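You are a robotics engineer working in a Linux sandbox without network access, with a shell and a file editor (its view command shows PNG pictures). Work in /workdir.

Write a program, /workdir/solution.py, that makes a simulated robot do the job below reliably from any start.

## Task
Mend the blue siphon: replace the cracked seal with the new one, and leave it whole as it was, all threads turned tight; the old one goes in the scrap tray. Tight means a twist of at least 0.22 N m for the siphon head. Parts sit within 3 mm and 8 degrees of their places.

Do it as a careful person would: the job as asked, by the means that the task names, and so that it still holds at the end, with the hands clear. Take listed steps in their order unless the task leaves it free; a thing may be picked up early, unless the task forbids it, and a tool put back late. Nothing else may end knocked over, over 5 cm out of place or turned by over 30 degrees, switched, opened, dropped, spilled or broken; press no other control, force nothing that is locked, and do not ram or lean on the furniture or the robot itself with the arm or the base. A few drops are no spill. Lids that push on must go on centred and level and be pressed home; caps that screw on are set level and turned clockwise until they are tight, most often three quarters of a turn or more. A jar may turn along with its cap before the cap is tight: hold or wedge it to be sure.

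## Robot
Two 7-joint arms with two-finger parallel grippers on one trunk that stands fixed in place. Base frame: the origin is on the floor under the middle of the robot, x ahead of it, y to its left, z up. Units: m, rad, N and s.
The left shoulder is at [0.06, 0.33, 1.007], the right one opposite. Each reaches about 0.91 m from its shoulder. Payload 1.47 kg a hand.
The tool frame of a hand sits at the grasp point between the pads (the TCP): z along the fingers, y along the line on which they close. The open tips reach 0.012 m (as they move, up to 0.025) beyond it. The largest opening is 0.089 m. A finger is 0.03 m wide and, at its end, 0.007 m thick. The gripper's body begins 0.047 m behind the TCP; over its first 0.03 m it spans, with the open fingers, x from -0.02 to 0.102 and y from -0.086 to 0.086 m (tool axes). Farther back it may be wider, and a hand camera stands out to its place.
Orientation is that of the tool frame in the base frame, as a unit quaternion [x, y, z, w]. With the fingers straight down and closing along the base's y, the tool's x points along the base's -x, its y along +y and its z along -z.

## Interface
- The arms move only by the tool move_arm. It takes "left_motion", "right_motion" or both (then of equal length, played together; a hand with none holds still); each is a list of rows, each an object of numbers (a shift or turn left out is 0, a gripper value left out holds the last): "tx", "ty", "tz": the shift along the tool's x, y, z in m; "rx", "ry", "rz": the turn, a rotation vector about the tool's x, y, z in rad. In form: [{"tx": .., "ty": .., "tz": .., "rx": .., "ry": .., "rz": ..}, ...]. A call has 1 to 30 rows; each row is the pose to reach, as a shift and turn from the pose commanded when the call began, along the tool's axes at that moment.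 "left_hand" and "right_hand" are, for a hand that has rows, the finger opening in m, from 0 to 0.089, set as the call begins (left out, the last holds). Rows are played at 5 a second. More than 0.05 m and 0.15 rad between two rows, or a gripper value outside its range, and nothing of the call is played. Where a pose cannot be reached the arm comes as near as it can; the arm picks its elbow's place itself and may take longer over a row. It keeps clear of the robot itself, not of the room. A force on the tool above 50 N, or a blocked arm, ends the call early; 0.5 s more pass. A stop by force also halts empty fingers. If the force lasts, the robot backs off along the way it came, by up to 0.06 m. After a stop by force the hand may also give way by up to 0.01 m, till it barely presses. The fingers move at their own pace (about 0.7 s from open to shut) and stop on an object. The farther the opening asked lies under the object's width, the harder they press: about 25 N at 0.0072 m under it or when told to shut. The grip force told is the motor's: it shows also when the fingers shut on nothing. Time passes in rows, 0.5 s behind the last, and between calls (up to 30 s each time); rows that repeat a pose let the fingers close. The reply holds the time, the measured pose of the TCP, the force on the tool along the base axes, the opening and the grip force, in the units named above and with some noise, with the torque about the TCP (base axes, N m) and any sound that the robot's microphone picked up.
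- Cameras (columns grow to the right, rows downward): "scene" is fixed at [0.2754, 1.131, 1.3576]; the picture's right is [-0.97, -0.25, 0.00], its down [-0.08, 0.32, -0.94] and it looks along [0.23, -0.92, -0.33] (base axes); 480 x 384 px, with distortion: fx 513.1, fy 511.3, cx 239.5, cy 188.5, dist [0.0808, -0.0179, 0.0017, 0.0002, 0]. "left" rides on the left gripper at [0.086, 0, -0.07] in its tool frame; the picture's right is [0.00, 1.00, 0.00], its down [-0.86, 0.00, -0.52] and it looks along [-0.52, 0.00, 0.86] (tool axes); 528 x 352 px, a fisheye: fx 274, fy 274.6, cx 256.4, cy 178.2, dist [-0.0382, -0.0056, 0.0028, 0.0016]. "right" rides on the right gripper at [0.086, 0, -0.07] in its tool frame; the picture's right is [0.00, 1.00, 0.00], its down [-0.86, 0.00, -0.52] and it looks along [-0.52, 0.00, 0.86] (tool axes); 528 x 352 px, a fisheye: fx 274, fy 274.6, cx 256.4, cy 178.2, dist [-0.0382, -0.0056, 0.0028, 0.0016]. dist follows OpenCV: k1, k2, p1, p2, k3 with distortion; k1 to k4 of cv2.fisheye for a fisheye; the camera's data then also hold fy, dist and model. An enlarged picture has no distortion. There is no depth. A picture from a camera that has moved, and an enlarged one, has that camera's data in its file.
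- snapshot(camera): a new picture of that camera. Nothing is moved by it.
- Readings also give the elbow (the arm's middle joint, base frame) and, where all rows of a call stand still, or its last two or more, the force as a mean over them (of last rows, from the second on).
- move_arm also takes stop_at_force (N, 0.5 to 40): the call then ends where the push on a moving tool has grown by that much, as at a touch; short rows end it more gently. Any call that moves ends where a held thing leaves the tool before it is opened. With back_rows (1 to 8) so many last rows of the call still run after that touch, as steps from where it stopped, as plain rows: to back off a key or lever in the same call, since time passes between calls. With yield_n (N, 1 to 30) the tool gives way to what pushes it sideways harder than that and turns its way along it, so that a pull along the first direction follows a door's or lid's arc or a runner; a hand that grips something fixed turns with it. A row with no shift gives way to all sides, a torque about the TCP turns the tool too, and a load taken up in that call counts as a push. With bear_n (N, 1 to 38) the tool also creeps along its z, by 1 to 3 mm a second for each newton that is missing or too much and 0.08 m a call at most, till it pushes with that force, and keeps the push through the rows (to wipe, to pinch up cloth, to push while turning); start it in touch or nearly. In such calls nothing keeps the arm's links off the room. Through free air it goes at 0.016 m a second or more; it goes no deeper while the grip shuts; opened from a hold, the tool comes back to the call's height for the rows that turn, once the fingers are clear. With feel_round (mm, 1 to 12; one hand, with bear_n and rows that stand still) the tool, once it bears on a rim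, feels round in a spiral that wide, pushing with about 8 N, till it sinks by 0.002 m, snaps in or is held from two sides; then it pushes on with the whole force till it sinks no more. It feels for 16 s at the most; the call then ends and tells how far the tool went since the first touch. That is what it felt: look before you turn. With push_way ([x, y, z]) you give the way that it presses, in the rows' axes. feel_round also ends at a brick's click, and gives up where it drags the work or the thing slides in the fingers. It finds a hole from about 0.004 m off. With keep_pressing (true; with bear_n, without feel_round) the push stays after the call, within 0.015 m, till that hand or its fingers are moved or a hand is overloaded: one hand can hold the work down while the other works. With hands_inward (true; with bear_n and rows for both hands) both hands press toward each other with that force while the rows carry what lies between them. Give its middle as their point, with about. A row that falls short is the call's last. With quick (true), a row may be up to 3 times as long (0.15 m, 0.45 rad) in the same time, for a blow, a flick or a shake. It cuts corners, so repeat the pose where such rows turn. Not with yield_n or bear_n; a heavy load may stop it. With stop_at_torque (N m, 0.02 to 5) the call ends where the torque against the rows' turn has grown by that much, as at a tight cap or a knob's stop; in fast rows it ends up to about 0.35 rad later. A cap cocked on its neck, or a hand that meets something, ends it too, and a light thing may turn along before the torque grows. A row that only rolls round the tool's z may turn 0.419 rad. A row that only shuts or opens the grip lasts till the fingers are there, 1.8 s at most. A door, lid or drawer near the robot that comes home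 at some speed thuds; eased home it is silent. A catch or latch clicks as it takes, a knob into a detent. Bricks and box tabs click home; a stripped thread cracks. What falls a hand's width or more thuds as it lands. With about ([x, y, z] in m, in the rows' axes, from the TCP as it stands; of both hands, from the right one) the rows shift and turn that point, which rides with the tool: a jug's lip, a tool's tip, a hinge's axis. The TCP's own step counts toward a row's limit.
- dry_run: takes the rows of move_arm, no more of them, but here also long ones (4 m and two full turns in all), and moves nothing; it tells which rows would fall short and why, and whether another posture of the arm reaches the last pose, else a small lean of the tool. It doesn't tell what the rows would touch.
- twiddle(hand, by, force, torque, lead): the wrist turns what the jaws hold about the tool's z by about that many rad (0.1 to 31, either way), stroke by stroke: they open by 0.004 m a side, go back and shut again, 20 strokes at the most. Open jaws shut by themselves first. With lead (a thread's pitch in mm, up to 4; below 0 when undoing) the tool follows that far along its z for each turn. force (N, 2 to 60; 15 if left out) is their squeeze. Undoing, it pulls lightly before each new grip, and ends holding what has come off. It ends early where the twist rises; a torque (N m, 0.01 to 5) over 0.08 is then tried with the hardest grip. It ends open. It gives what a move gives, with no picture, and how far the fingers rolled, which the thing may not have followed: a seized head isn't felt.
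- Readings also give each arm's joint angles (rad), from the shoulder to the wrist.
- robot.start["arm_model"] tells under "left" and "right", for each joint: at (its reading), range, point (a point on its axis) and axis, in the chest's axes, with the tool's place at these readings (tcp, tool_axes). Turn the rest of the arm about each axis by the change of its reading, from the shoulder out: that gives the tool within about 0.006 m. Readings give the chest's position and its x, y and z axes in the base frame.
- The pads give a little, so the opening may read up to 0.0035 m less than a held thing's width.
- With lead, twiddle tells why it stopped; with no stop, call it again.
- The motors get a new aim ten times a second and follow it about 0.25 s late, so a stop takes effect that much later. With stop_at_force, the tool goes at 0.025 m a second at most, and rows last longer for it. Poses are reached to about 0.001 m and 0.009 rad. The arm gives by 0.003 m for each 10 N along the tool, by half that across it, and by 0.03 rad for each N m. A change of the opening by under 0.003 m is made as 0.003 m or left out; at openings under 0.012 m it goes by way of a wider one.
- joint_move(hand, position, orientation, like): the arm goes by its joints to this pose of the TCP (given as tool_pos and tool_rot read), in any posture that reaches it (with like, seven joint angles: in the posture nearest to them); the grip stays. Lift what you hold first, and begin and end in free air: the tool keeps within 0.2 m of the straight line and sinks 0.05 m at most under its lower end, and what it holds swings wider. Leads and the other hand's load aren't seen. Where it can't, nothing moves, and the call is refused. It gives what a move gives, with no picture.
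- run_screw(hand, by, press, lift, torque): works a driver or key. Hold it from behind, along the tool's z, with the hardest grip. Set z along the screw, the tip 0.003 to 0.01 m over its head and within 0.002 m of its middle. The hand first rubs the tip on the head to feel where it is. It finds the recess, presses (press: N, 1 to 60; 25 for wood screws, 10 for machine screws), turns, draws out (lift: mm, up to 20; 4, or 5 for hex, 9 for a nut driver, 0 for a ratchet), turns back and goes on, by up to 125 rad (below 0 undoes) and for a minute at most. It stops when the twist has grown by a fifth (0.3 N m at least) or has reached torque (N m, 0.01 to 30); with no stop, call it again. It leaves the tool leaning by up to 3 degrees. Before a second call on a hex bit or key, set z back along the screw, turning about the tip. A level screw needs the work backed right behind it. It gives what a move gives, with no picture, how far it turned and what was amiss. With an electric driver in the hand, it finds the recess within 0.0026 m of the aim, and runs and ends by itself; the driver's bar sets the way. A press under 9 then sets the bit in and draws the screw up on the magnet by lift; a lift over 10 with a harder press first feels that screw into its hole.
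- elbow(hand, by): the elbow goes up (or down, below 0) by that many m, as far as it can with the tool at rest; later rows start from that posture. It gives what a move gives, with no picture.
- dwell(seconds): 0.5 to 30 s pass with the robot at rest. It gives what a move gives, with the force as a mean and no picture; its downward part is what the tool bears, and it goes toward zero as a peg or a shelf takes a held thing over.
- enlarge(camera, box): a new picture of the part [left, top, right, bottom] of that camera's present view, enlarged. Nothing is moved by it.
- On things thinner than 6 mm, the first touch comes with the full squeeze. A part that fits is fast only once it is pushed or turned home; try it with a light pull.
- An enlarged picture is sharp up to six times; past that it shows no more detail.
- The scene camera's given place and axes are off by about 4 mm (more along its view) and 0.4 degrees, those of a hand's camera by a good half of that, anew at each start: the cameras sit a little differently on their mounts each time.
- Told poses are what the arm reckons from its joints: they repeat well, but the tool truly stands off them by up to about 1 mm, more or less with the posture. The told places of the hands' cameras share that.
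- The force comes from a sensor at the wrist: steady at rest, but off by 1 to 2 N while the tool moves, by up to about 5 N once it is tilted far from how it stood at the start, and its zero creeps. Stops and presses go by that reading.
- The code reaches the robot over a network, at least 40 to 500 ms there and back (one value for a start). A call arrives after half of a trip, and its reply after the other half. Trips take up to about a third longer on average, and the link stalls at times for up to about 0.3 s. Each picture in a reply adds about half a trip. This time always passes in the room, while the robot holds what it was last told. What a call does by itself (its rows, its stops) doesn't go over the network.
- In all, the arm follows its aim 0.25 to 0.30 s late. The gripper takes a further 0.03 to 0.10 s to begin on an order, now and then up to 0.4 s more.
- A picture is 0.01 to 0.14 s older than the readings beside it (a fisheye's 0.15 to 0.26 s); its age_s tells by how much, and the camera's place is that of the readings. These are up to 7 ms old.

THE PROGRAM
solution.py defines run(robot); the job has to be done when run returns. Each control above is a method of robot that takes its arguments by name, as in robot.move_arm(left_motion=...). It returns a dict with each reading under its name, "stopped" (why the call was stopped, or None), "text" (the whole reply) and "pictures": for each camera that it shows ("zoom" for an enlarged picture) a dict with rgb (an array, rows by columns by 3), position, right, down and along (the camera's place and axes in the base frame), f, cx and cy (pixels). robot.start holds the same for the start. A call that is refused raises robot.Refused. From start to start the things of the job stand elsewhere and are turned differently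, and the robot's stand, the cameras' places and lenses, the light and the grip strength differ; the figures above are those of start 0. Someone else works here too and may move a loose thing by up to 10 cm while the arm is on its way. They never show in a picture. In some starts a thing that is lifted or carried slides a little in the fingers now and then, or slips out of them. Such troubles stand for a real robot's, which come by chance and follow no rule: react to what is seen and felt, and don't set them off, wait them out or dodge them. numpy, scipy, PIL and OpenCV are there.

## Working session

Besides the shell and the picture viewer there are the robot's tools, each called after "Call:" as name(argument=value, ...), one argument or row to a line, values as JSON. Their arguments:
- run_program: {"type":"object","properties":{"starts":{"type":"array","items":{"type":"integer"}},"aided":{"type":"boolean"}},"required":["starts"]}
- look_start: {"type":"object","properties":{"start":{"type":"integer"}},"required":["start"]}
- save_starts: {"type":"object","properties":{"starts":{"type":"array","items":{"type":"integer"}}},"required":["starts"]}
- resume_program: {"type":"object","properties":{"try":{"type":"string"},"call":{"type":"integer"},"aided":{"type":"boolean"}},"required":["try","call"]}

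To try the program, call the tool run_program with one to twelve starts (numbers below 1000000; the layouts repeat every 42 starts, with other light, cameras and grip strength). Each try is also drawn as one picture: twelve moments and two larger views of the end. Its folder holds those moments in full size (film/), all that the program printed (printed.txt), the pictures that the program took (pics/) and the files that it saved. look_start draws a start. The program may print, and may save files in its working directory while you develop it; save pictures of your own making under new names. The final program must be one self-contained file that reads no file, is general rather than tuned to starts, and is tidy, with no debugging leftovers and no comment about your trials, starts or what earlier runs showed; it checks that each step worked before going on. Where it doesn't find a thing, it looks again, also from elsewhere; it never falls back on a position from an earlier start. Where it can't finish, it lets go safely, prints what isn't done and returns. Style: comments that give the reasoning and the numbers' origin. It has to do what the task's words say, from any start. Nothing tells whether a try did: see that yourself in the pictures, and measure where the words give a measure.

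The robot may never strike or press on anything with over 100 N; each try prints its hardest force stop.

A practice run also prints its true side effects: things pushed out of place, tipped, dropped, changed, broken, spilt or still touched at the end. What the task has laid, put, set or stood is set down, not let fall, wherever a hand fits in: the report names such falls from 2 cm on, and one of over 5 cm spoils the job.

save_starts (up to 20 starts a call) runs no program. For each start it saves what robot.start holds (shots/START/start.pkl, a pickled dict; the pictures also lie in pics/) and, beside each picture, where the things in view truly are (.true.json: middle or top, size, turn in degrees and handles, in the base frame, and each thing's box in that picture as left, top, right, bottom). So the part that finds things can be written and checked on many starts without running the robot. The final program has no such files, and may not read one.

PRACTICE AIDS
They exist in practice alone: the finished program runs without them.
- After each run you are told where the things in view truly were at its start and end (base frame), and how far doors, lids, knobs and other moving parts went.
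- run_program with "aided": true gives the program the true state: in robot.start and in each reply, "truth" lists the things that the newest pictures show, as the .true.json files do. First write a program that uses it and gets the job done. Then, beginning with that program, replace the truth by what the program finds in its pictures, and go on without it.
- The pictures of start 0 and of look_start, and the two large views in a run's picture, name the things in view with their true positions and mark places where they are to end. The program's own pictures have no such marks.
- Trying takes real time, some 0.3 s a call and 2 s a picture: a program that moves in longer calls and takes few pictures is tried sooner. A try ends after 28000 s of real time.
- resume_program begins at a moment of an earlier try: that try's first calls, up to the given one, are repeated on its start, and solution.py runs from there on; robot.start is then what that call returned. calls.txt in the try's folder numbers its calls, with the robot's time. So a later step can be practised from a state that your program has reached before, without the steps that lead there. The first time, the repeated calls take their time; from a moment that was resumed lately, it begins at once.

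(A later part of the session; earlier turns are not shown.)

```bash
cd /workdir && cat src/p3_fine.py src/p4_arm.py
```

```text
# ---------------------------------------------------------------------------------------------------------
# Measuring things from close by: a model's outline is laid onto the edges in the picture.
# ---------------------------------------------------------------------------------------------------------
# A tone is the least of some weighted sums of log red, log green, log blue and 1. Logarithms make it the same
# in sun and shade; the weights make the step from the surroundings to the thing about 1 or more.
TONES = {"red": [(2, -2, 0, 0)], "yellow": [(0, 2, -2, 0), (-3, 3, 0, 2.4)], "grey": [(3, 0, -3, 0)],
         "dark": [(0, 0, -2, 0), (-2, 0, 0, 1)], "bright": [(2, 0, 0, 0)]}

# The ways a fit may move its model: each row is a shift and a turn, in the base frame.
SLIDE, RISE, LEAN, SPIN = np.split(np.eye(6), [2, 3, 5])


class Patch:
    """The tones that a view shows around a point, laid on the level plane through that point."""

    def __init__(self, view, tones, centre, half, cell):
        self.eye, self.level, self.cell = view.position, centre[2], cell
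        grid = square(centre, half, cell).transpose(1, 0, 2)
        self.corner = grid[0, 0]
        blur = max(0.5 * cell * view.picture["f"] / np.linalg.norm(centre - self.eye), 0.8)
        # 4 % of full brightness is added so that the grain in dark places doesn't count.
        logs = cv2.GaussianBlur(np.log(view.rgb.astype(np.float32) / 255 + 0.04), (0, 0), blur)
        logs = np.where(view.sees(at(grid, self.level))[..., None], view.sample(at(grid, self.level), logs), np.nan)
        self.images = {tone: np.min([logs @ np.float32(form[:3]) + form[3] for form in TONES[tone]], axis=0)
                       for tone in tones}

    def flat(self, points):
        rays = points - self.eye
        return (self.eye[:2] + rays[..., :2] / rays[..., 2:] * (self.level - self.eye[2]) - self.corner) / self.cell

    def outline(self, pieces, lie, spacing):
        """Points on the pieces' common outline, their outward directions in the patch, and their weights.

        Lower edges weigh less: seen at a glancing angle, the wall above them mirrors what lies around it.
        """
        solids = [lie.place(piece) for piece in pieces]
        flats = [self.flat(solid).astype(np.float32) for solid in solids]
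        hulls = [cv2.convexHull(flat, returnPoints=False)[:, 0] for flat in flats]
        found = []
        for solid, flat, hull in zip(solids, flats, hulls):
            ring = np.r_[hull, hull[0]]
            sides = np.diff(flat[ring], axis=0)
            marks = np.r_[0, np.cumsum(np.linalg.norm(sides, axis=1))]
            along = np.arange(spacing / 2 / self.cell, marks[-1], spacing / self.cell)
            side = sides[np.searchsorted(marks, along) - 1]
            normals = side[:, ::-1] * [1, -1] / np.linalg.norm(side, axis=1, keepdims=True)
            points = np.stack([np.interp(along, marks, values) for values in solid[ring].T], axis=1)
            weights = np.where(points[:, 2] > solid[:, 2].mean() - 0.005, 1.0, 0.25)
            free = [all(cv2.pointPolygonTest(f[h], tuple(pixel), False) < 0 for f, h in zip(flats, hulls))
                    for pixel in self.flat(points) + normals * 0.0005 / self.cell]
            found.append((points[free], normals[free], weights[free]))
        return map(np.concatenate, zip(*found))


def extent(shape, lie):
    """The middle of a shape as it lies, and its radius about that."""
    points = lie.place(np.concatenate([piece for pieces in shape.values() for piece in pieces]))
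    centre = (points.min(axis=0) + points.max(axis=0)) / 2
    return centre, np.linalg.norm(points - centre, axis=1).max()


def match(view, shape, lies, reach):
    """Shift each lie over level ground, by up to reach, to where most of its outline is on edges.

    Returns pairs of that share and the lie, the best first.
    """
    cell, band = 0.001, 2           # the tone is compared 2 mm inside and outside the outline
    centre, size = extent(shape, lies[0])
    patch = Patch(view, shape, centre, reach + 3 * size + 0.04, cell)
    count = round(reach / cell)
    shifts = square((0, 0), count * cell, cell).transpose(1, 0, 2)
    results = []
    for lie in lies:
        score, total = np.zeros(shifts.shape[:2], np.float32), 0.0
        for tone, pieces in shape.items():
            points, normals, weights = patch.outline(pieces, lie, 0.002)
            pairs = patch.flat(points)[:, None] + np.array([[-band], [band]]) * normals[:, None]
            for pair, weight in zip(np.rint(pairs).astype(int), weights):
                inner, outer = (patch.images[tone][v - count:v + count + 1, u - count:u + count + 1] for u, v in pair)
                score += weight * np.fmin(np.fmax(inner - outer, 0), 1)
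            total += weights.sum()
        shift, best = peak(cv2.GaussianBlur(score / total, (0, 0), 1.0), shifts)
        # What lies above the patch's plane is nearer to the camera, so it moves by less.
        shift = shift * (patch.eye[2] - points[:, 2].mean()) / (patch.eye[2] - patch.level)
        results.append((best, lie.shifted(at(shift, 0.0))))
    return sorted(results, key=lambda result: -result[0])


def settle(view, shape, lie, *freedoms):
    """Draw the outline onto the nearest edges.

    Returns the share of the outline that ends within 0.4 mm of an edge, and the lie.
    """
    cell, freedoms = 0.0002, np.concatenate(freedoms)
    centre, size = extent(shape, lie)
    patch = Patch(view, shape, centre, 1.3 * size + 0.012, cell)
    for reach in (0.003, 0.002, 0.001, 0.001):
        pivot = extent(shape, lie)[0]
        offsets = np.arange(-round(reach / cell) - 1, round(reach / cell) + 2)
        found = []
        for tone, pieces in shape.items():
            points, normals, weights = patch.outline(pieces, lie, 0.0006)
            pixels = patch.flat(points)
            probes = (pixels[:, None] + offsets[:, None] * normals[:, None]).astype(np.float32)
            profile = cv2.remap(patch.images[tone], probes[..., 0], probes[..., 1], cv2.INTER_LINEAR,
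                                borderMode=cv2.BORDER_REPLICATE)
            fall = np.fmax(profile[:, :-2] - profile[:, 2:], 0)
            fall *= np.abs(np.arange(fall.shape[1]) - fall.argmax(axis=1)[:, None]) <= 2
            steps = fall.sum(axis=1) / 2
            misses = cell * (fall @ offsets[1:-1]) / (2 * steps + 1e-9)
            speeds = freedoms[:, None, :3] + np.cross(freedoms[:, None, 3:], points - pivot)
            slopes = ((patch.flat(points + 1e-5 * speeds) - pixels) * normals).sum(axis=-1).T * cell / 1e-5
            found.append((slopes, misses, np.minimum(steps, 1), weights))
        slopes, misses, steps, weights = map(np.concatenate, zip(*found))
        amounts = np.zeros(len(freedoms))
        for spread in np.geomspace(reach, 0.0002, 8):        # edges of other things count less and less
            trust = np.sqrt(weights * steps / (1 + ((misses - slopes @ amounts) / spread)**2))
            amounts = np.linalg.lstsq(slopes * trust[:, None], misses * trust, rcond=1e-4)[0]
        shift, turn = np.split(amounts @ freedoms, 2)
        if np.linalg.norm(shift) > 0.015 or np.linalg.norm(turn) > 0.6:      # there is no such thing here
            return 0.0, lie
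        turn = Rotation.from_rotvec(turn).as_matrix()
        lie = Lie(pivot + turn @ (lie.foot - pivot) + shift, turn @ lie.axes)
    return np.average((np.abs(misses - slopes @ amounts) < 0.0004) & (steps > 0.25), weights=weights), lie


def recognise(view, thing, guess, reach):
    """How the thing lies, if it is within reach of the guess, else None. Its height comes from its size."""
    xy, floor, face = middle(thing, guess), floor_of(thing, guess), thing.face or thing.shape
    freedoms = [SLIDE] + [RISE] * bool(thing.leans) + [SPIN] * (len(thing.yaws) > 1)
    score, lie = match(view, face, [resting(thing, xy, floor, yaw * DEG) for yaw in thing.yaws], reach)[0]
    share, lie = settle(view, face, lie, *freedoms)
    # Nine tenths of a round part's outline lie on edges, but only seven tenths of the head's, which is partly
    # grey on grey. With a third less, the thing may have tipped.
    fits = [(share if score > 0.4 and abs(lie.foot[2] - floor) < 0.015 else 0.0, lie)]
    if thing.leans and fits[0][0] < (0.45 if thing is HEAD else 0.65):
        for lean in thing.leans:
            lies = [resting(thing, xy, floor, yaw * DEG, lean * DEG) for yaw in range(0, 360, 15)]
            for score, lie in match(view, thing.shape, lies, reach)[:4]:
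                share, tipped = settle(view, thing.shape, lie, SLIDE, LEAN, *freedoms[2:])
                if score > 0.4 and not tipped.upright:
                    fits.append((share - 0.1, tipped))          # it has more ways to fit by chance
    share, lie = max(fits, key=lambda fit: fit[0])
    if share < 0.35:
        return None
    if thing is not HEAD and not lie.upright:       # a round part: let its x axis lie the way it leans
        axis = lie.axes[:, 2]
        lie = resting(thing, middle(thing, lie), floor, bearing(axis), np.arccos(np.clip(axis[2], -1, 1)))
    return lie


def levelled(view, thing, lie, floor):
    """The lie, moved along the line of sight until its foot is at the given height."""
    ray = lie.place(thing.top * UP) - view.position
    return lie.shifted(ray * (floor - lie.foot[2]) / ray[2])


# ---------------------------------------------------------------------------------------------------------
# The arms
# ---------------------------------------------------------------------------------------------------------
# A pose of the TCP. At tilt 0 the fingers point down and the hand's camera looks along the bearing yaw;
# tilt leans the hand about the line on which the fingers close, so that a round part stays upright in them.
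# At tilt -90 degrees the fingers are level and point along yaw, with the camera underneath.
# yaw is not wrapped, because the last joint has only one turn: it says which way round the wrist is wound.
Pose = namedtuple("Pose", "pos yaw tilt")

CAMERA = np.array([0.086, 0.0, -0.07])      # in the tool frame
ARM_SPAN = 0.648                            # shoulder to wrist at full stretch, by robot.start["arm_model"]
WRIST_BACK, WRIST_SIDE = 0.247, 0.076       # the wrist lies so far behind the TCP and beside the tool's axis
ROW_TURN = 0.14                             # the rows' limit is 0.15 rad


def tool_axes(yaw, tilt=0.0):
    c, s = np.cos(yaw), np.sin(yaw)
    return np.array([[-c, -s, 0], [-s, c, 0], [0, 0, -1.0]]) @ Rotation.from_rotvec([0, tilt, 0]).as_matrix()


def raised(pose, by):
    return pose._replace(pos=pose.pos + by * UP)


def between(a, b, share):
    return Pose(*(x + (y - x) * share for x, y in zip(a, b)))


def tip_length(opening):
    """How far the finger tips reach beyond the TCP: they swing on links of 0.055, so 0.012 to 0.025."""
    return np.sqrt(0.055**2 - (opening / 2 - 0.009)**2) - 0.030


class Arm:
    """One arm, driven by poses in the base frame.

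    Rows count from the pose last commanded, which no reply tells. So that pose is reckoned here (aim_pos,
    aim_axes), and drawn toward the measured one after each free move: the next move then makes up for
    what friction and rounding have left over.
    """

    def __init__(self, robot, side):
        self.robot, self.side = robot, side
        self.sign = 1 if side == "left" else -1
        self.shoulder = np.array([0.06, 0.33 * self.sign, 1.007])
        self.read(robot.start)
        self.aim_pos, self.aim_axes = self.pos, self.axes
        self.opening = self.width
        self.pose = Pose(self.pos, self.wound(self.pos, self.measured_yaw(0.0)), 0.0)
        self.load = None            # the part in the fingers
        self.grip = None            # and how it lies in the tool frame
        self.camera_error = None    # tool frame; known once the camera has seen a thing from two sides

    def read(self, reply):
        self.pos = np.array(reply[self.side + "_tool_pos"], float)
        self.axes = Rotation.from_quat(reply[self.side + "_tool_rot"]).as_matrix()
        self.force = np.array(reply[self.side + "_contact_force"], float)
        self.width = reply[self.side + "_grip_width"]

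    def measured_yaw(self, near):
        return near + wrap(yaw_of(self.axes) - near)

    def hold(self, part, lie):
        """Note a part as gripped. The pads have drawn it to the middle between them."""
        grip = Lie(self.axes.T @ (lie.foot - self.pos), self.axes.T @ lie.axes)
        self.load, self.grip = part, grip.shifted([0, -middle(part, grip)[1], 0])

    def carried(self):
        return Lie(self.pos + self.axes @ self.grip.foot, self.axes @ self.grip.axes)

    # What the arm can do ---------------------------------------------------------------------------------

    def yaw_range(self, pos, margin=20 * DEG):
        """The last joint stops where the camera comes round between the hand and the shoulder."""
        middle = bearing(pos - self.shoulder) + self.sign * np.pi
        return middle - np.pi + margin, middle + np.pi - margin

    def wound(self, pos, yaw):
        """The same yaw, as the wrist has to be wound for it."""
        middle = np.mean(self.yaw_range(pos))
        return middle + wrap(yaw - middle)

    def slack(self, pose):
        """How much farther the arm could stretch."""
        along = tool_axes(pose.yaw, pose.tilt)[:, 2]
        way = pose.pos - WRIST_BACK * along - self.shoulder
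        lengthwise = way @ along
        return ARM_SPAN - np.hypot(lengthwise, np.linalg.norm(way - lengthwise * along) - WRIST_SIDE)

    def within_reach(self, pose):
        """The pose, drawn in toward the shoulder as far as the arm needs."""
        inward = at(heading(bearing(self.shoulder - pose.pos)), 0.0)
        for _ in range(3):
            pose = pose._replace(pos=pose.pos + inward * max(0.0, 0.006 - self.slack(pose)))
        return pose

    # Moving ----------------------------------------------------------------------------------------------

    def play(self, poses, opening=None, **options):
        """One call of move_arm through these poses. Returns why it stopped early, or None."""
        rows = [np.r_[self.aim_axes.T @ (pose.pos - self.aim_pos),
                      Rotation.from_matrix(self.aim_axes.T @ tool_axes(pose.yaw, pose.tilt)).as_rotvec()]
                for pose in poses]
        options[self.side + "_motion"] = [dict(zip(("tx", "ty", "tz", "rx", "ry", "rz"), map(float, row)))
                                          for row in rows]
        if opening is not None:
            options[self.side + "_hand"] = self.opening = float(opening)
        reply = self.robot.move_arm(**options)
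        self.read(reply)
        first, last = self.pose, poses[-1]
        stopped = reply["stopped"]
        if stopped or np.linalg.norm(self.pos - last.pos) > 0.008:
            yaw = self.measured_yaw((first.yaw + last.yaw) / 2)
            tilt = np.arctan2(self.axes[2, 0], -self.axes[2, 2])
            self.pose, self.aim_pos, self.aim_axes = Pose(self.pos, yaw, tilt), self.pos, self.axes
            stopped = stopped or "the arm fell short"
        else:
            self.pose, self.aim_pos, self.aim_axes = last, last.pos, tool_axes(last.yaw, last.tilt)
        if self.load and ("left the tool" in (stopped or "") or self.width < self.load.squeeze + 0.002):
            raise Dropped
        return stopped

    def go(self, goal, step=0.035, turn_step=ROW_TURN, free=True, opening=None, **options):
        """Go straight to a pose. free: nothing pushes on the tool, so its reading shows the aim's error."""
        start = self.pose
        turn = np.hypot(goal.yaw - start.yaw, goal.tilt - start.tilt)
        count = int(np.ceil(max(np.linalg.norm(goal.pos - start.pos) / step, turn / turn_step, 1e-9)))
        poses = [self.within_reach(between(start, goal, i / count)) for i in range(1, count)] + [goal]
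        # 20 rows turn by less than half a turn, beyond which a rotation vector is ambiguous.
        size = int(np.ceil(count / np.ceil(count / (20 if turn > 2.8 else 30))))
        for first in range(0, count, size):
            stopped = self.play(poses[first:first + size], opening if first == 0 else None, **options)
            if stopped:
                return stopped
        if free:
            self.aim_pos = self.aim_pos + 0.6 * (self.pos - self.aim_pos)
            error = Rotation.from_matrix(self.axes @ self.aim_axes.T).as_rotvec()
            self.aim_axes = Rotation.from_rotvec(0.4 * error).as_matrix() @ self.aim_axes
        return None

    def fingers(self, opening, rows=4):
        """Set the opening with the arm at rest; the fingers need up to 1.1 s, four rows and the pause after."""
        still = [dict(tx=0.0)] * rows
        self.read(self.robot.move_arm(**{self.side + "_motion": still, self.side + "_hand": float(opening)}))
        self.opening = opening

    def feel_round(self, radius, push):
        """Let the tool feel for an opening under its load; it stays wherever that leaves it."""
        self.read(self.robot.move_arm(**{self.side + "_motion": [dict(tx=0.0)] * 3},
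                                      feel_round=1000 * radius, bear_n=push))
        self.pose, self.aim_pos, self.aim_axes = self.pose._replace(pos=self.pos), self.pos, self.axes

    # Looking ---------------------------------------------------------------------------------------------

    def camera_shift(self):
        return np.zeros(3) if self.camera_error is None else self.axes @ self.camera_error

    def snapshot(self):
        return View(self.robot.snapshot(camera=self.side)["pictures"][self.side], self.camera_shift())

    def close_up(self, point, radius):
        """An enlarged picture of a ball about this point."""
        lens = dict(self.robot.start["pictures"][self.side])
        # The camera looks 31 degrees inward from the fingers' direction.
        mount = np.array([[0, -0.856, -0.517], [1, 0, 0], [0, -0.517, 0.856]])
        lens["position"] = self.pos + self.axes @ CAMERA
        lens["right"], lens["down"], lens["along"] = (self.axes @ mount).T
        view = View(lens)
        if not view.sees(point):
            return self.snapshot()
        half = max(lens["f"] * radius / np.linalg.norm(point - view.position), 40)
        size = np.array(view.rgb.shape[1::-1])
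        box = np.r_[np.maximum(view.project(point) - half, 0), np.minimum(view.project(point) + half, size)]
        reply = self.robot.enlarge(camera=self.side, box=[float(edge) for edge in box])
        return View(reply["pictures"]["zoom"], self.camera_shift())


# ---------------------------------------------------------------------------------------------------------
# Room for the hand
# ---------------------------------------------------------------------------------------------------------
Column = namedtuple("Column", "xy radius bottom top")

# Balls (x, y, z, radius in the tool frame) that cover the camera with its strut, the body and the wrist.
BODY_BALLS = [(*CAMERA, 0.026), (0.06, 0, -0.105, 0.02), (-0.045, 0, -0.13, 0.028), (0, 0, -0.2, 0.05),
              (0, 0, -0.25, 0.05)] + [(0, y, z, 0.042) for y in (-0.018, 0.018) for z in (-0.1, -0.15)]


def hand_balls(opening, load=None, tips=True):
    """Balls that cover the hand and its load; without tips, only what lies behind the fingers."""
    balls = BODY_BALLS + [(0, side * (opening / 2 + 0.022), -0.06, 0.022) for side in (-1, 1)]
    if tips:
        for side in (-1, 1):
            balls.append((0, side * (opening / 2 + 0.012), -0.015, 0.017))
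            balls += [(x, side * (opening / 2 + 0.005), tip_length(opening) - 0.008, 0.008) for x in (-0.008, 0.008)]
        if load is HEAD:
            balls += [(0, 0, 0.016, 0.031)] + [(x, 0, z, 0.018) for x in (-0.045, 0.045) for z in (-0.02, 0.005)]
        elif load:
            balls.append((0, 0, 0.0335 - load.radius, load.radius))
    return np.array(balls, float)


def clearance(poses, balls, columns, board):
    """For each pose, the least gap between the balls and the columns or the instruction board."""
    centres = np.array([pose.pos + balls[:, :3] @ tool_axes(pose.yaw, pose.tilt).T for pose in poses])
    # The board's foot runs across the table at x = board; it leans back by more than 25 degrees.
    gaps = (board - centres[..., 0]) * np.cos(25 * DEG) + (centres[..., 2] - TABLE) * np.sin(25 * DEG)
    for column in columns:
        beside = np.linalg.norm(centres[..., :2] - column.xy, axis=-1) - column.radius
        over = np.maximum(centres[..., 2] - column.top, column.bottom - centres[..., 2])
        outside = np.hypot(np.maximum(beside, 0), np.maximum(over, 0))
        gaps = np.minimum(gaps, outside + np.minimum(np.maximum(beside, over), 0))
    return (gaps - balls[:, 3]).min(axis=1)
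```

```bash
cd /workdir && sed -n 1,420p src/p5_job.py
```

```text
# ---------------------------------------------------------------------------------------------------------
# The work place: where things are, and how the hands get about among them
# ---------------------------------------------------------------------------------------------------------
HOVER = 0.04            # the hand stops this far above a grip or a set-down
BITE = 0.004            # the finger tips reach this far past a part's band: 0.002 short of what it sits in
# Where a thing lies in the tool frame when it is measured: 13 degrees off straight below the camera, which is
# as near as the picture's edge allows. A wrong height then shifts the result by under a quarter of itself.
SIGHT = np.array([0.055, 0.0, 0.065])


def grip_pose(part, lie, yaw, tilt):
    """The pose that has the part's band between the finger tips, with their lower corner clear."""
    along, band = tool_axes(yaw, tilt)[:, 2], middle(part, lie)
    tips = band + BITE * along
    lowest = band[2] - BITE
    if not lie.upright and band[2] < TABLE + 0.1:
        lowest = floor_of(part, lie) + 0.001
    tips[2] = max(tips[2], lowest + 0.015 * abs(np.sin(tilt)))      # a finger is 0.03 wide
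    return Pose(tips - tip_length(part.width) * along, yaw, tilt)


class Bench:
    def __init__(self, robot):
        self.robot = robot
        self.arms = [Arm(robot, "left"), Arm(robot, "right")]
        self.lies = {}              # by thing; a part in a hand has none
        self.stack = [NECK, OLD_SEAL, VALVE, HEAD]      # what is home in the flask, from the bottom up
        self.dish = None
        self.bare = None            # the cells of FIELD where nothing stands
        self.board = None

    @property
    def flask(self):
        return self.lies[NECK].foot[:2]

    def survey(self):
        """Find flask, tray and new seal roughly: in the first pictures, else in more from other places."""
        views = [View(picture) for picture in self.robot.start["pictures"].values()]
        for x, y in ((None, None), (0.42, 0.3), (0.33, 0.36), (0.52, 0.22)):
            if x:
                views = [View(self.robot.snapshot(camera="scene")["pictures"]["scene"])]
                for arm in self.arms:
                    pos = np.array([x, y * arm.sign, 1.22])
                    arm.go(arm.within_reach(Pose(pos, arm.wound(pos, bearing([0.7 - x, -y * arm.sign])), 0.0)))
                    views.append(arm.snapshot())
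            flask = spot_flask(views)
            if flask is None:
                continue
            self.bare = bare_table(views, flask)
            tray, self.dish = spot_tray(views, self.bare), spot_new_seal(views, self.bare)
            if tray is not None and self.dish is not None:
                self.board = spot_board(self.bare)
                self.lies = {thing: resting(thing, flask, thing.seat) for thing in self.stack}
                self.lies[TRAY] = resting(TRAY, tray, TABLE)
                self.lies[NEW_SEAL] = resting(NEW_SEAL, self.dish, LINER)
                return
        raise Unfinished("the siphon, the new seal or the scrap tray is nowhere to be seen")

    def support(self, point):
        """What a part at this point is on."""
        if point[2] > TABLE + 0.1:
            return "flask"
        if apart(point, self.lies[TRAY].foot) < 0.05:
            return "tray"
        return "dish" if apart(point, self.dish) < 0.04 else "table"

    def columns(self, *skipped):
        """What the hands have to keep clear of."""
        things = [("table", Column(np.zeros(2), 2.0, 0.0, TABLE)),
                  ("tray", Column(self.lies[TRAY].foot[:2], TRAY.radius, TABLE, TABLE + TRAY.top)),
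                  ("dish", Column(self.dish, 0.061, TABLE, TABLE + 0.012))]
        things += [("flask", Column(self.flask, radius, TABLE, TABLE + top))
                   for radius, top in ((0.044, 0.1), (0.033, 0.117), (0.022, 0.178))]
        for part in (HEAD, VALVE, OLD_SEAL, NEW_SEAL):
            if part in self.lies:
                xy, heights = middle(part, self.lies[part])[:2], self.lies[part].place(part.corners())[:, 2]
                things.append((part, Column(xy, part.radius, heights.min(), heights.max())))
                if part is HEAD:
                    things.append((part, Column(xy, HEAD_REACH, heights.min() + 0.02, heights.max())))
        return [column for name, column in things if name not in skipped]

    # Getting about ---------------------------------------------------------------------------------------

    def travel(self, arm, goal):
        """Go to a pose: straight if the way is clear, else up, across and down, no higher than needed."""
        balls, columns, start = hand_balls(arm.opening, arm.load), self.columns(), arm.pose
        for level in min(start.pos[2], goal.pos[2]) + np.arange(0, 0.4, 0.01):
            corners = [arm.within_reach(raised(pose, level - pose.pos[2])) if level > pose.pos[2] + 0.004 else pose
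                       for pose in (start, goal)]
            way = [arm.within_reach(between(*corners, share)) for share in np.linspace(0, 1, 30)]
            if clearance(way, balls, columns, self.board).min() > 0.015:
                break
        for leg in [corner for corner in corners if corner is not start and corner is not goal] + [goal]:
            stopped = arm.go(leg, step=0.025 if arm.load else 0.04)
            if stopped:
                raise Unfinished(f"the {arm.side} arm was stopped on its way: {stopped}")

    @staticmethod
    def rest_pose(arm):
        """Out of the other hand's way, with the camera toward the work."""
        pos = np.array([0.31, 0.40 * arm.sign, 1.15])
        return Pose(pos, arm.wound(pos, -55 * DEG * arm.sign), 0.0)

    def parked(self, arm):
        return apart(arm.pose.pos, self.rest_pose(arm).pos) < 0.01

    def park(self, arm):
        if not self.parked(arm):
            self.travel(arm, self.rest_pose(arm))

    def other(self, arm):
        return self.arms[arm is self.arms[0]]

    def stances(self, arm, part, lie, tilt, yaws=None):
        """Pairs of cost and pose, the best first, with which this arm can hold the part as it lies."""
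        band = middle(part, lie)
        if yaws is None:
            yaws = np.arange(*arm.yaw_range(band), 10 * DEG)
        if not len(yaws):
            return []
        poses = [grip_pose(part, lie, yaw, tilt) for yaw in yaws]
        touched = [part, self.support(band), "table"] + (self.stack if self.support(band) == "flask" else [])
        gap = np.minimum(clearance(poses, hand_balls(part.gape, tips=False), self.columns(part), self.board),
                         clearance(poses, hand_balls(part.gape, part), self.columns(*touched), self.board))
        slack = np.array([min(arm.slack(pose), arm.slack(raised(pose, HOVER))) for pose in poses])
        # A centimetre less room or reach than is comfortable weighs as much as a whole turn of the wrist.
        cost = (100 * np.maximum(0.03 - gap, 0) + 100 * np.maximum(0.02 - slack, 0)
                + np.abs(np.array(yaws) - arm.pose.yaw) / (2 * np.pi))
        return [(cost[i], poses[i]) for i in np.argsort(cost) if gap[i] > 0.003 and slack[i] > 0.006]

    # Measuring -------------------------------------------------------------------------------------------

    def look_poses(self, arm, point, yaw, radius):
        """The poses that have the point on the line of SIGHT, from as near as there is room, yaw's first."""
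        balls, columns = hand_balls(arm.opening, arm.load), self.columns()
        low, high = arm.yaw_range(point, 15 * DEG)
        yaws = sorted(np.arange(low + (yaw - low) % (10 * DEG), high, 10 * DEG), key=lambda y: abs(y - yaw))
        # At SIGHT itself, the picture's edge lies 0.045 from the point.
        for distance in max(1.0, radius / 0.045) * np.array([1.0, 1.4, 1.8, 2.2]):
            sight = CAMERA + distance * (SIGHT - CAMERA)
            poses = [Pose(point - tool_axes(y) @ sight, y, 0.0) for y in yaws]
            gaps = clearance(poses, balls, columns, self.board)
            poses = [pose for pose, gap in zip(poses, gaps) if gap > 0.012 and arm.slack(pose) > 0.006]
            if len(poses) > 4:
                break
        return poses

    def look(self, arm, thing, guess, pose):
        """From this pose: the view, and the thing's lie in it or None."""
        self.travel(arm, pose)
        view = arm.close_up(guess.place(thing.top * UP), 0.075 if thing is HEAD else thing.radius + 0.025)
        return view, recognise(view, thing, guess, 0.035 if thing is HEAD else 0.025)

    def calibrate(self, arm, thing, guess, poses):
        """Find how far the camera is off its told place, from two sides of a thing of known height."""
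        pair = max(((a, b) for a in poses for b in poses),
                   key=lambda pair: abs(wrap(pair[0].yaw - pair[1].yaw)) - 0.1 * abs(pair[1].yaw - poses[0].yaw)
                   - 0.05 * abs(pair[0].yaw - arm.pose.yaw))
        axes, feet = [], []
        for pose in pair:
            lie = self.look(arm, thing, guess, pose)[1]
            if lie is None or not lie.upright:
                return
            axes.append(arm.axes)
            feet.append(lie.foot)
        # The error turns with the hand while the thing stays: feet[i] + axes[i] @ error is the same twice.
        error = np.linalg.solve(np.vstack([(axes[0] - axes[1])[:2], axes[0][2] + axes[1][2]]),
                                np.r_[(feet[1] - feet[0])[:2], 2 * guess.foot[2] - feet[0][2] - feet[1][2]])
        if np.linalg.norm(error) < 0.012:           # any more, and the thing was moved in between
            arm.camera_error = error

    def measure(self, arm, thing, guess, yaw):
        """The thing's lie, if it is near the guess, else None."""
        for _ in range(4):
            poses = self.look_poses(arm, guess.place(thing.top * UP), yaw, thing.radius)
            if not poses:
                return None
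            view, lie = self.look(arm, thing, guess, poses[0])
            if lie is None:
                return None
            floor = floor_of(thing, guess)
            # The size tells the height to about 0.001; a part that isn't home stands 0.004 or more too high.
            if lie.upright and (arm.camera_error is None or abs(lie.foot[2] - floor) < 0.003):
                lie = levelled(view, thing, lie, floor)
            centred = apart(middle(thing, lie), middle(thing, guess)) < 0.008
            if arm.camera_error is None and lie.upright and len(poses) > 4:
                self.calibrate(arm, thing, lie, self.look_poses(arm, lie.place(thing.top * UP), yaw, thing.radius))
            elif centred:
                break
            guess = lie
        return lie

    def scan(self, arm, thing, xy, floor, yaw):
        """The likeliest lie of the thing that a wide look around xy shows, or None."""
        point = at(xy, floor + thing.top)
        poses = self.look_poses(arm, point, yaw, 0.1)
        if not poses:
            return None
        self.travel(arm, poses[0])
        view = arm.close_up(point, 0.13 + thing.radius)
        lies = [resting(thing, xy, floor, yaw * DEG) for yaw in thing.yaws]
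        lies += [resting(thing, xy, floor, yaw * DEG, np.pi / 2) for yaw in range(0, 360, 30) if 90 in thing.leans]
        score, lie = match(view, thing.shape, lies, 0.12)[0]
        if score < 0.5:
            return None
        xy = middle(thing, lie)[:2]
        if floor < TABLE + 0.1 and thing.leans:
            ring = at(xy + (thing.radius + 0.009) * heading(np.arange(0, 360, 10) * DEG).T, TABLE)
            floor = TABLE if view.share("table", ring[None]).mean() > 0.25 else LINER
        return resting(thing, xy, floor)

    def find(self, arm, thing, yaw=None):
        """Bring the thing's lie up to date. Where it has been moved or has fallen, look farther afield."""
        yaw = arm.pose.yaw if yaw is None else yaw
        last = self.lies[thing]
        lie = self.measure(arm, thing, last, yaw)
        xy, floor = middle(thing, last)[:2], floor_of(thing, last)
        # First around its place, from two sides; then on the table, in a ring of fields around that.
        fields = [(xy, floor, 0.0), (xy, floor, np.pi)]
        if thing is not NECK:
            fields += [(xy, TABLE, 0.0), (xy, TABLE, np.pi)] * bool(floor > TABLE + 0.1)
            fields += [(xy + 0.17 * heading(angle), TABLE, 0.0) for angle in np.arange(0, 360, 60) * DEG]
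        for centre, floor, turn in fields:
            if lie is not None:
                break
            guess = self.scan(arm, thing, centre, floor, arm.wound(at(centre, 0), yaw + turn))
            lie = guess and self.measure(arm, thing, guess, yaw)
        if lie is None:
            raise Unfinished(f"the {thing.name} is nowhere to be seen")
        self.lies[thing] = lie
        if thing is NEW_SEAL and abs(lie.foot[2] - LINER) < 0.001 and self.support(lie.foot) == "table":
            self.dish = lie.foot[:2]                # the dish has been moved with the seal in it
        return lie

    def find_flask(self, arm, yaw=None):
        """Measure the flask's axis by the uppermost thing that is home in it."""
        while True:
            thing = self.stack[-1]
            height = self.lies[thing].foot[2]
            lie = self.find(arm, thing, yaw)
            if thing is NECK or (lie.upright and abs(lie.foot[2] - height) < 0.006):
                break
            self.stack.pop()
        for thing in self.stack:
            self.lies[thing] = Lie(at(lie.foot, self.lies[thing].foot[2]), self.lies[thing].axes)
        self.lies[thing] = Lie(at(lie.foot, height), lie.axes)

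    def free_spot(self, arm, part, tilt, yaws):
        """Where on the table this arm can set its load down with room all round."""
        room = cv2.distanceTransform(self.bare.astype(np.uint8), cv2.DIST_L2, 5) * CELL
        for column in self.columns("table"):
            room = np.minimum(room, np.linalg.norm(FIELD - column.xy, axis=-1) - column.radius)
        # Room counts up to 0.1; among equals the shorter way from the flask wins.
        score = np.minimum(room, 0.1) - 0.1 * np.linalg.norm(FIELD - self.flask, axis=-1)
        score[room < part.gape / 2 + 0.015] = -1
        options = []
        while len(options) < 6 and score.max() > -1:
            xy, best = peak(score, FIELD)
            score[np.linalg.norm(FIELD - xy, axis=-1) < 0.02] = -1
            stances = self.stances(arm, part, resting(part, xy, TABLE), tilt, yaws(at(xy, TABLE)))
            options += [(cost - 100 * best, xy, pose.yaw) for cost, pose in stances[:1]]
        if not options:
            raise Unfinished(f"there is no free spot on the table for the {part.name}")
        return min(options, key=lambda option: option[0])[1:]


# ---------------------------------------------------------------------------------------------------------
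# The job
# ---------------------------------------------------------------------------------------------------------
def righting_tilt(axis):
    """The hand's tilt at which a part stands upright whose axis in the tool frame is this."""
    return np.arctan2(axis[0], -axis[2])


def table_tilt(tilt):
    """The nearest tilt at which the camera (below -25 degrees) and the wrist (over 55) stay off the table."""
    return np.clip(tilt, -25 * DEG, 55 * DEG)


class Job(Bench):
    def __init__(self, robot):
        super().__init__(robot)
        self.turner = self.holder = None
        self.holding = False        # the holder is at the flask
        self.first_yaw = None       # of the head, as it was found
        self.undone = 0.0           # how far the head is turned back from tight

    # Taking ----------------------------------------------------------------------------------------------

    @staticmethod
    def grip_yaws(arm, part, lie):
        """The yaws at which the fingers close across a lying part, or between lever and spout; None for any."""
        if lie.upright and part is not HEAD:
            return None
        low, high = arm.yaw_range(lie.foot, 12 * DEG)
        return np.arange(low + (yaw_of(lie.axes) - low) % np.pi, high, np.pi)

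    def choose_hand(self, part, goal):
        """The arm and the pose to take the part with, such that it can also be set down at its goal."""
        lie = self.lies[part]
        target = {"flask": resting(part, self.flask, part.seat), "tray": resting(part, self.lies[TRAY].foot, LINER)}
        tilts = (0, 4, -4, 8, -8, 12, -12, 16, -16) if lie.upright else (0, 12, -12, 20, -20, 25, -25)
        options = []
        for arm in self.arms:
            for tilt in np.array(tilts) * DEG:
                ends = self.stances(arm, part, target[goal], tilt)[:1] if goal in target else [(0.0, None)]
                for cost, pose in self.stances(arm, part, lie, tilt, self.grip_yaws(arm, part, lie))[:2] * len(ends):
                    cost += ends[0][0] + abs(tilt) / (4 * DEG) + 1.5 * self.parked(arm)
                    if goal == "table":     # any lean that the hand can't take out may topple the part again
                        wanted = righting_tilt(tool_axes(pose.yaw, tilt).T @ lie.axes[:, 2])
                        cost += abs(wanted - table_tilt(wanted)) / DEG
                    options.append((cost, arm, pose))
        if not options:
            raise Unfinished(f"neither hand has the reach and the room to move the {part.name}")
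        return min(options, key=lambda option: option[0])[1:]

    @staticmethod
    def close_on(arm, part, pose):
        """From above, go down round the part and grip it. Where that fails, go back up."""
        hover = arm.pose
        # A stop at force takes effect 0.25 s late, so the rows are short.
        if not (arm.go(raised(pose, HOVER / 2), step=0.005, stop_at_force=6)
                or arm.go(pose, step=0.005, stop_at_force=6)):
            arm.fingers(part.squeeze)
            if abs(arm.width - part.width) < 0.005:
                return True
            arm.fingers(part.gape)
        arm.go(hover, step=0.01)
        return False

    def take(self, arm, part, pose):
        """Measure the part and lift it, with about this pose. False if it isn't as it was thought to be."""
        self.park(self.other(arm))
        if arm.opening != part.gape:
            arm.fingers(part.gape)
        before = self.lies[part]
        if part in self.stack:
            self.find_flask(arm, pose.yaw)
        else:
            self.find(arm, part, pose.yaw)
        lie = self.lies[part]
        yaw = pose.yaw
        if part is HEAD or not lie.upright:
            yaw += wrap(yaw_of(lie.axes) - yaw_of(before.axes))
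        if apart(lie.foot, before.foot) > 0.02 or lie.upright != before.upright or abs(yaw - pose.yaw) > 10 * DEG:
            return False
        pose = grip_pose(part, lie, yaw, pose.tilt)
        self.travel(arm, raised(pose, HOVER + (0.02 if part is HEAD else 0.0)))
        # It may have been moved while the hand was on its way.
        score, seen = match(arm.close_up(middle(part, lie), part.radius + 0.03), part.shape, [lie], 0.015)[0]
        if score < 0.4 or apart(seen.foot, lie.foot) > 0.006 or not self.close_on(arm, part, pose):
            return False
        self.lift(arm, part)
        return True

    def lift(self, arm, part):
        """Draw the gripped part straight up, slowly for as long as it is inside another."""
        arm.hold(part, self.lies.pop(part))
        if part in self.stack:
            self.stack.remove(part)
        start = arm.pose
        arm.go(raised(start, 0.012), step=0.003, free=False)
        arm.go(raised(start, HOVER + 0.005), step=0.01)

    def sag(self, arm):
        """See how far the load has slid down in the fingers, and allow for it from now on."""
        part, lie = arm.load, arm.carried()
        view = arm.close_up(middle(part, lie), part.radius + (0.045 if part is HEAD else 0.02))
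        score, seen = match(view, part.shape, [lie.shifted(-UP * drop) for drop in np.arange(0, 0.025, 0.002)], 0)[0]
        share, seen = settle(view, part.shape, seen, RISE)
        drop = lie.foot[2] - seen.foot[2]
        if score < 0.3 or drop < 0.0015:        # less than that is within the error of this slanting view
            return 0.0
        arm.hold(part, seen)
        return drop

    def recover(self):
        """After a slip: get the hands clear, and find out where and how the part has come to lie."""
        arm = next(arm for arm in self.arms if arm.load)
        part, xy = arm.load, middle(arm.load, arm.carried())[:2]
        arm.load = None
        arm.go(raised(arm.pose, 0.05), step=0.01)
        arm.fingers(part.gape)
        floor = {"table": TABLE}.get(self.support(at(xy, TABLE)), LINER)
        if apart(xy, self.flask) < 0.03:
            floor = part.seat + (LOOSE if part is HEAD else 0.0)
        self.lies[part] = resting(part, xy, floor)
        self.let_flask_go()
        self.find(arm, part)

    # Setting down ----------------------------------------------------------------------------------------

    @staticmethod
    def set_pose(arm, xy, floor, yaw, tilt):
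        """The pose that has the load's band over xy and its lowest corner on the floor."""
        axes = tool_axes(yaw, tilt)
        lie = Lie(axes @ arm.grip.foot, axes @ arm.grip.axes)
        return Pose(at(xy[:2] - middle(arm.load, lie)[:2], floor - floor_of(arm.load, lie)), yaw, tilt)

    def lower(self, arm, xy, floor, yaw, tilt, aimed=False):
        """Lower the load until it touches. Returns how far above the floor it has stopped."""
        pose = self.set_pose(arm, xy, floor, yaw, tilt)
        # The head's foot has to pass over the valve, which stands 0.036 above it.
        self.travel(arm, raised(pose, HOVER + (0.025 if arm.load is HEAD else 0.0)))
        touched = (arm.go(raised(pose, 0.025), step=0.005, stop_at_force=4)
                   or arm.go(raised(pose, 0.011), step=0.003, stop_at_force=4))
        for _ in range(3 if aimed and not touched else 0):
            # The fits have half a millimetre of play, and a pose is reached only to a whole one.
            miss = at(xy[:2] - arm.carried().foot[:2], 0.0)
            if np.linalg.norm(miss) < 0.0002:
                break
            pose = pose._replace(pos=pose.pos + miss)
            arm.go(raised(pose, 0.011), free=False)
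        if not touched:
            arm.go(raised(pose, -0.005), step=0.001, free=False, stop_at_force=3)
        return arm.pos[2] - pose.pos[2]

    def let_go(self, arm, floor):
        part, lie = arm.load, arm.carried()
        arm.load = None
```

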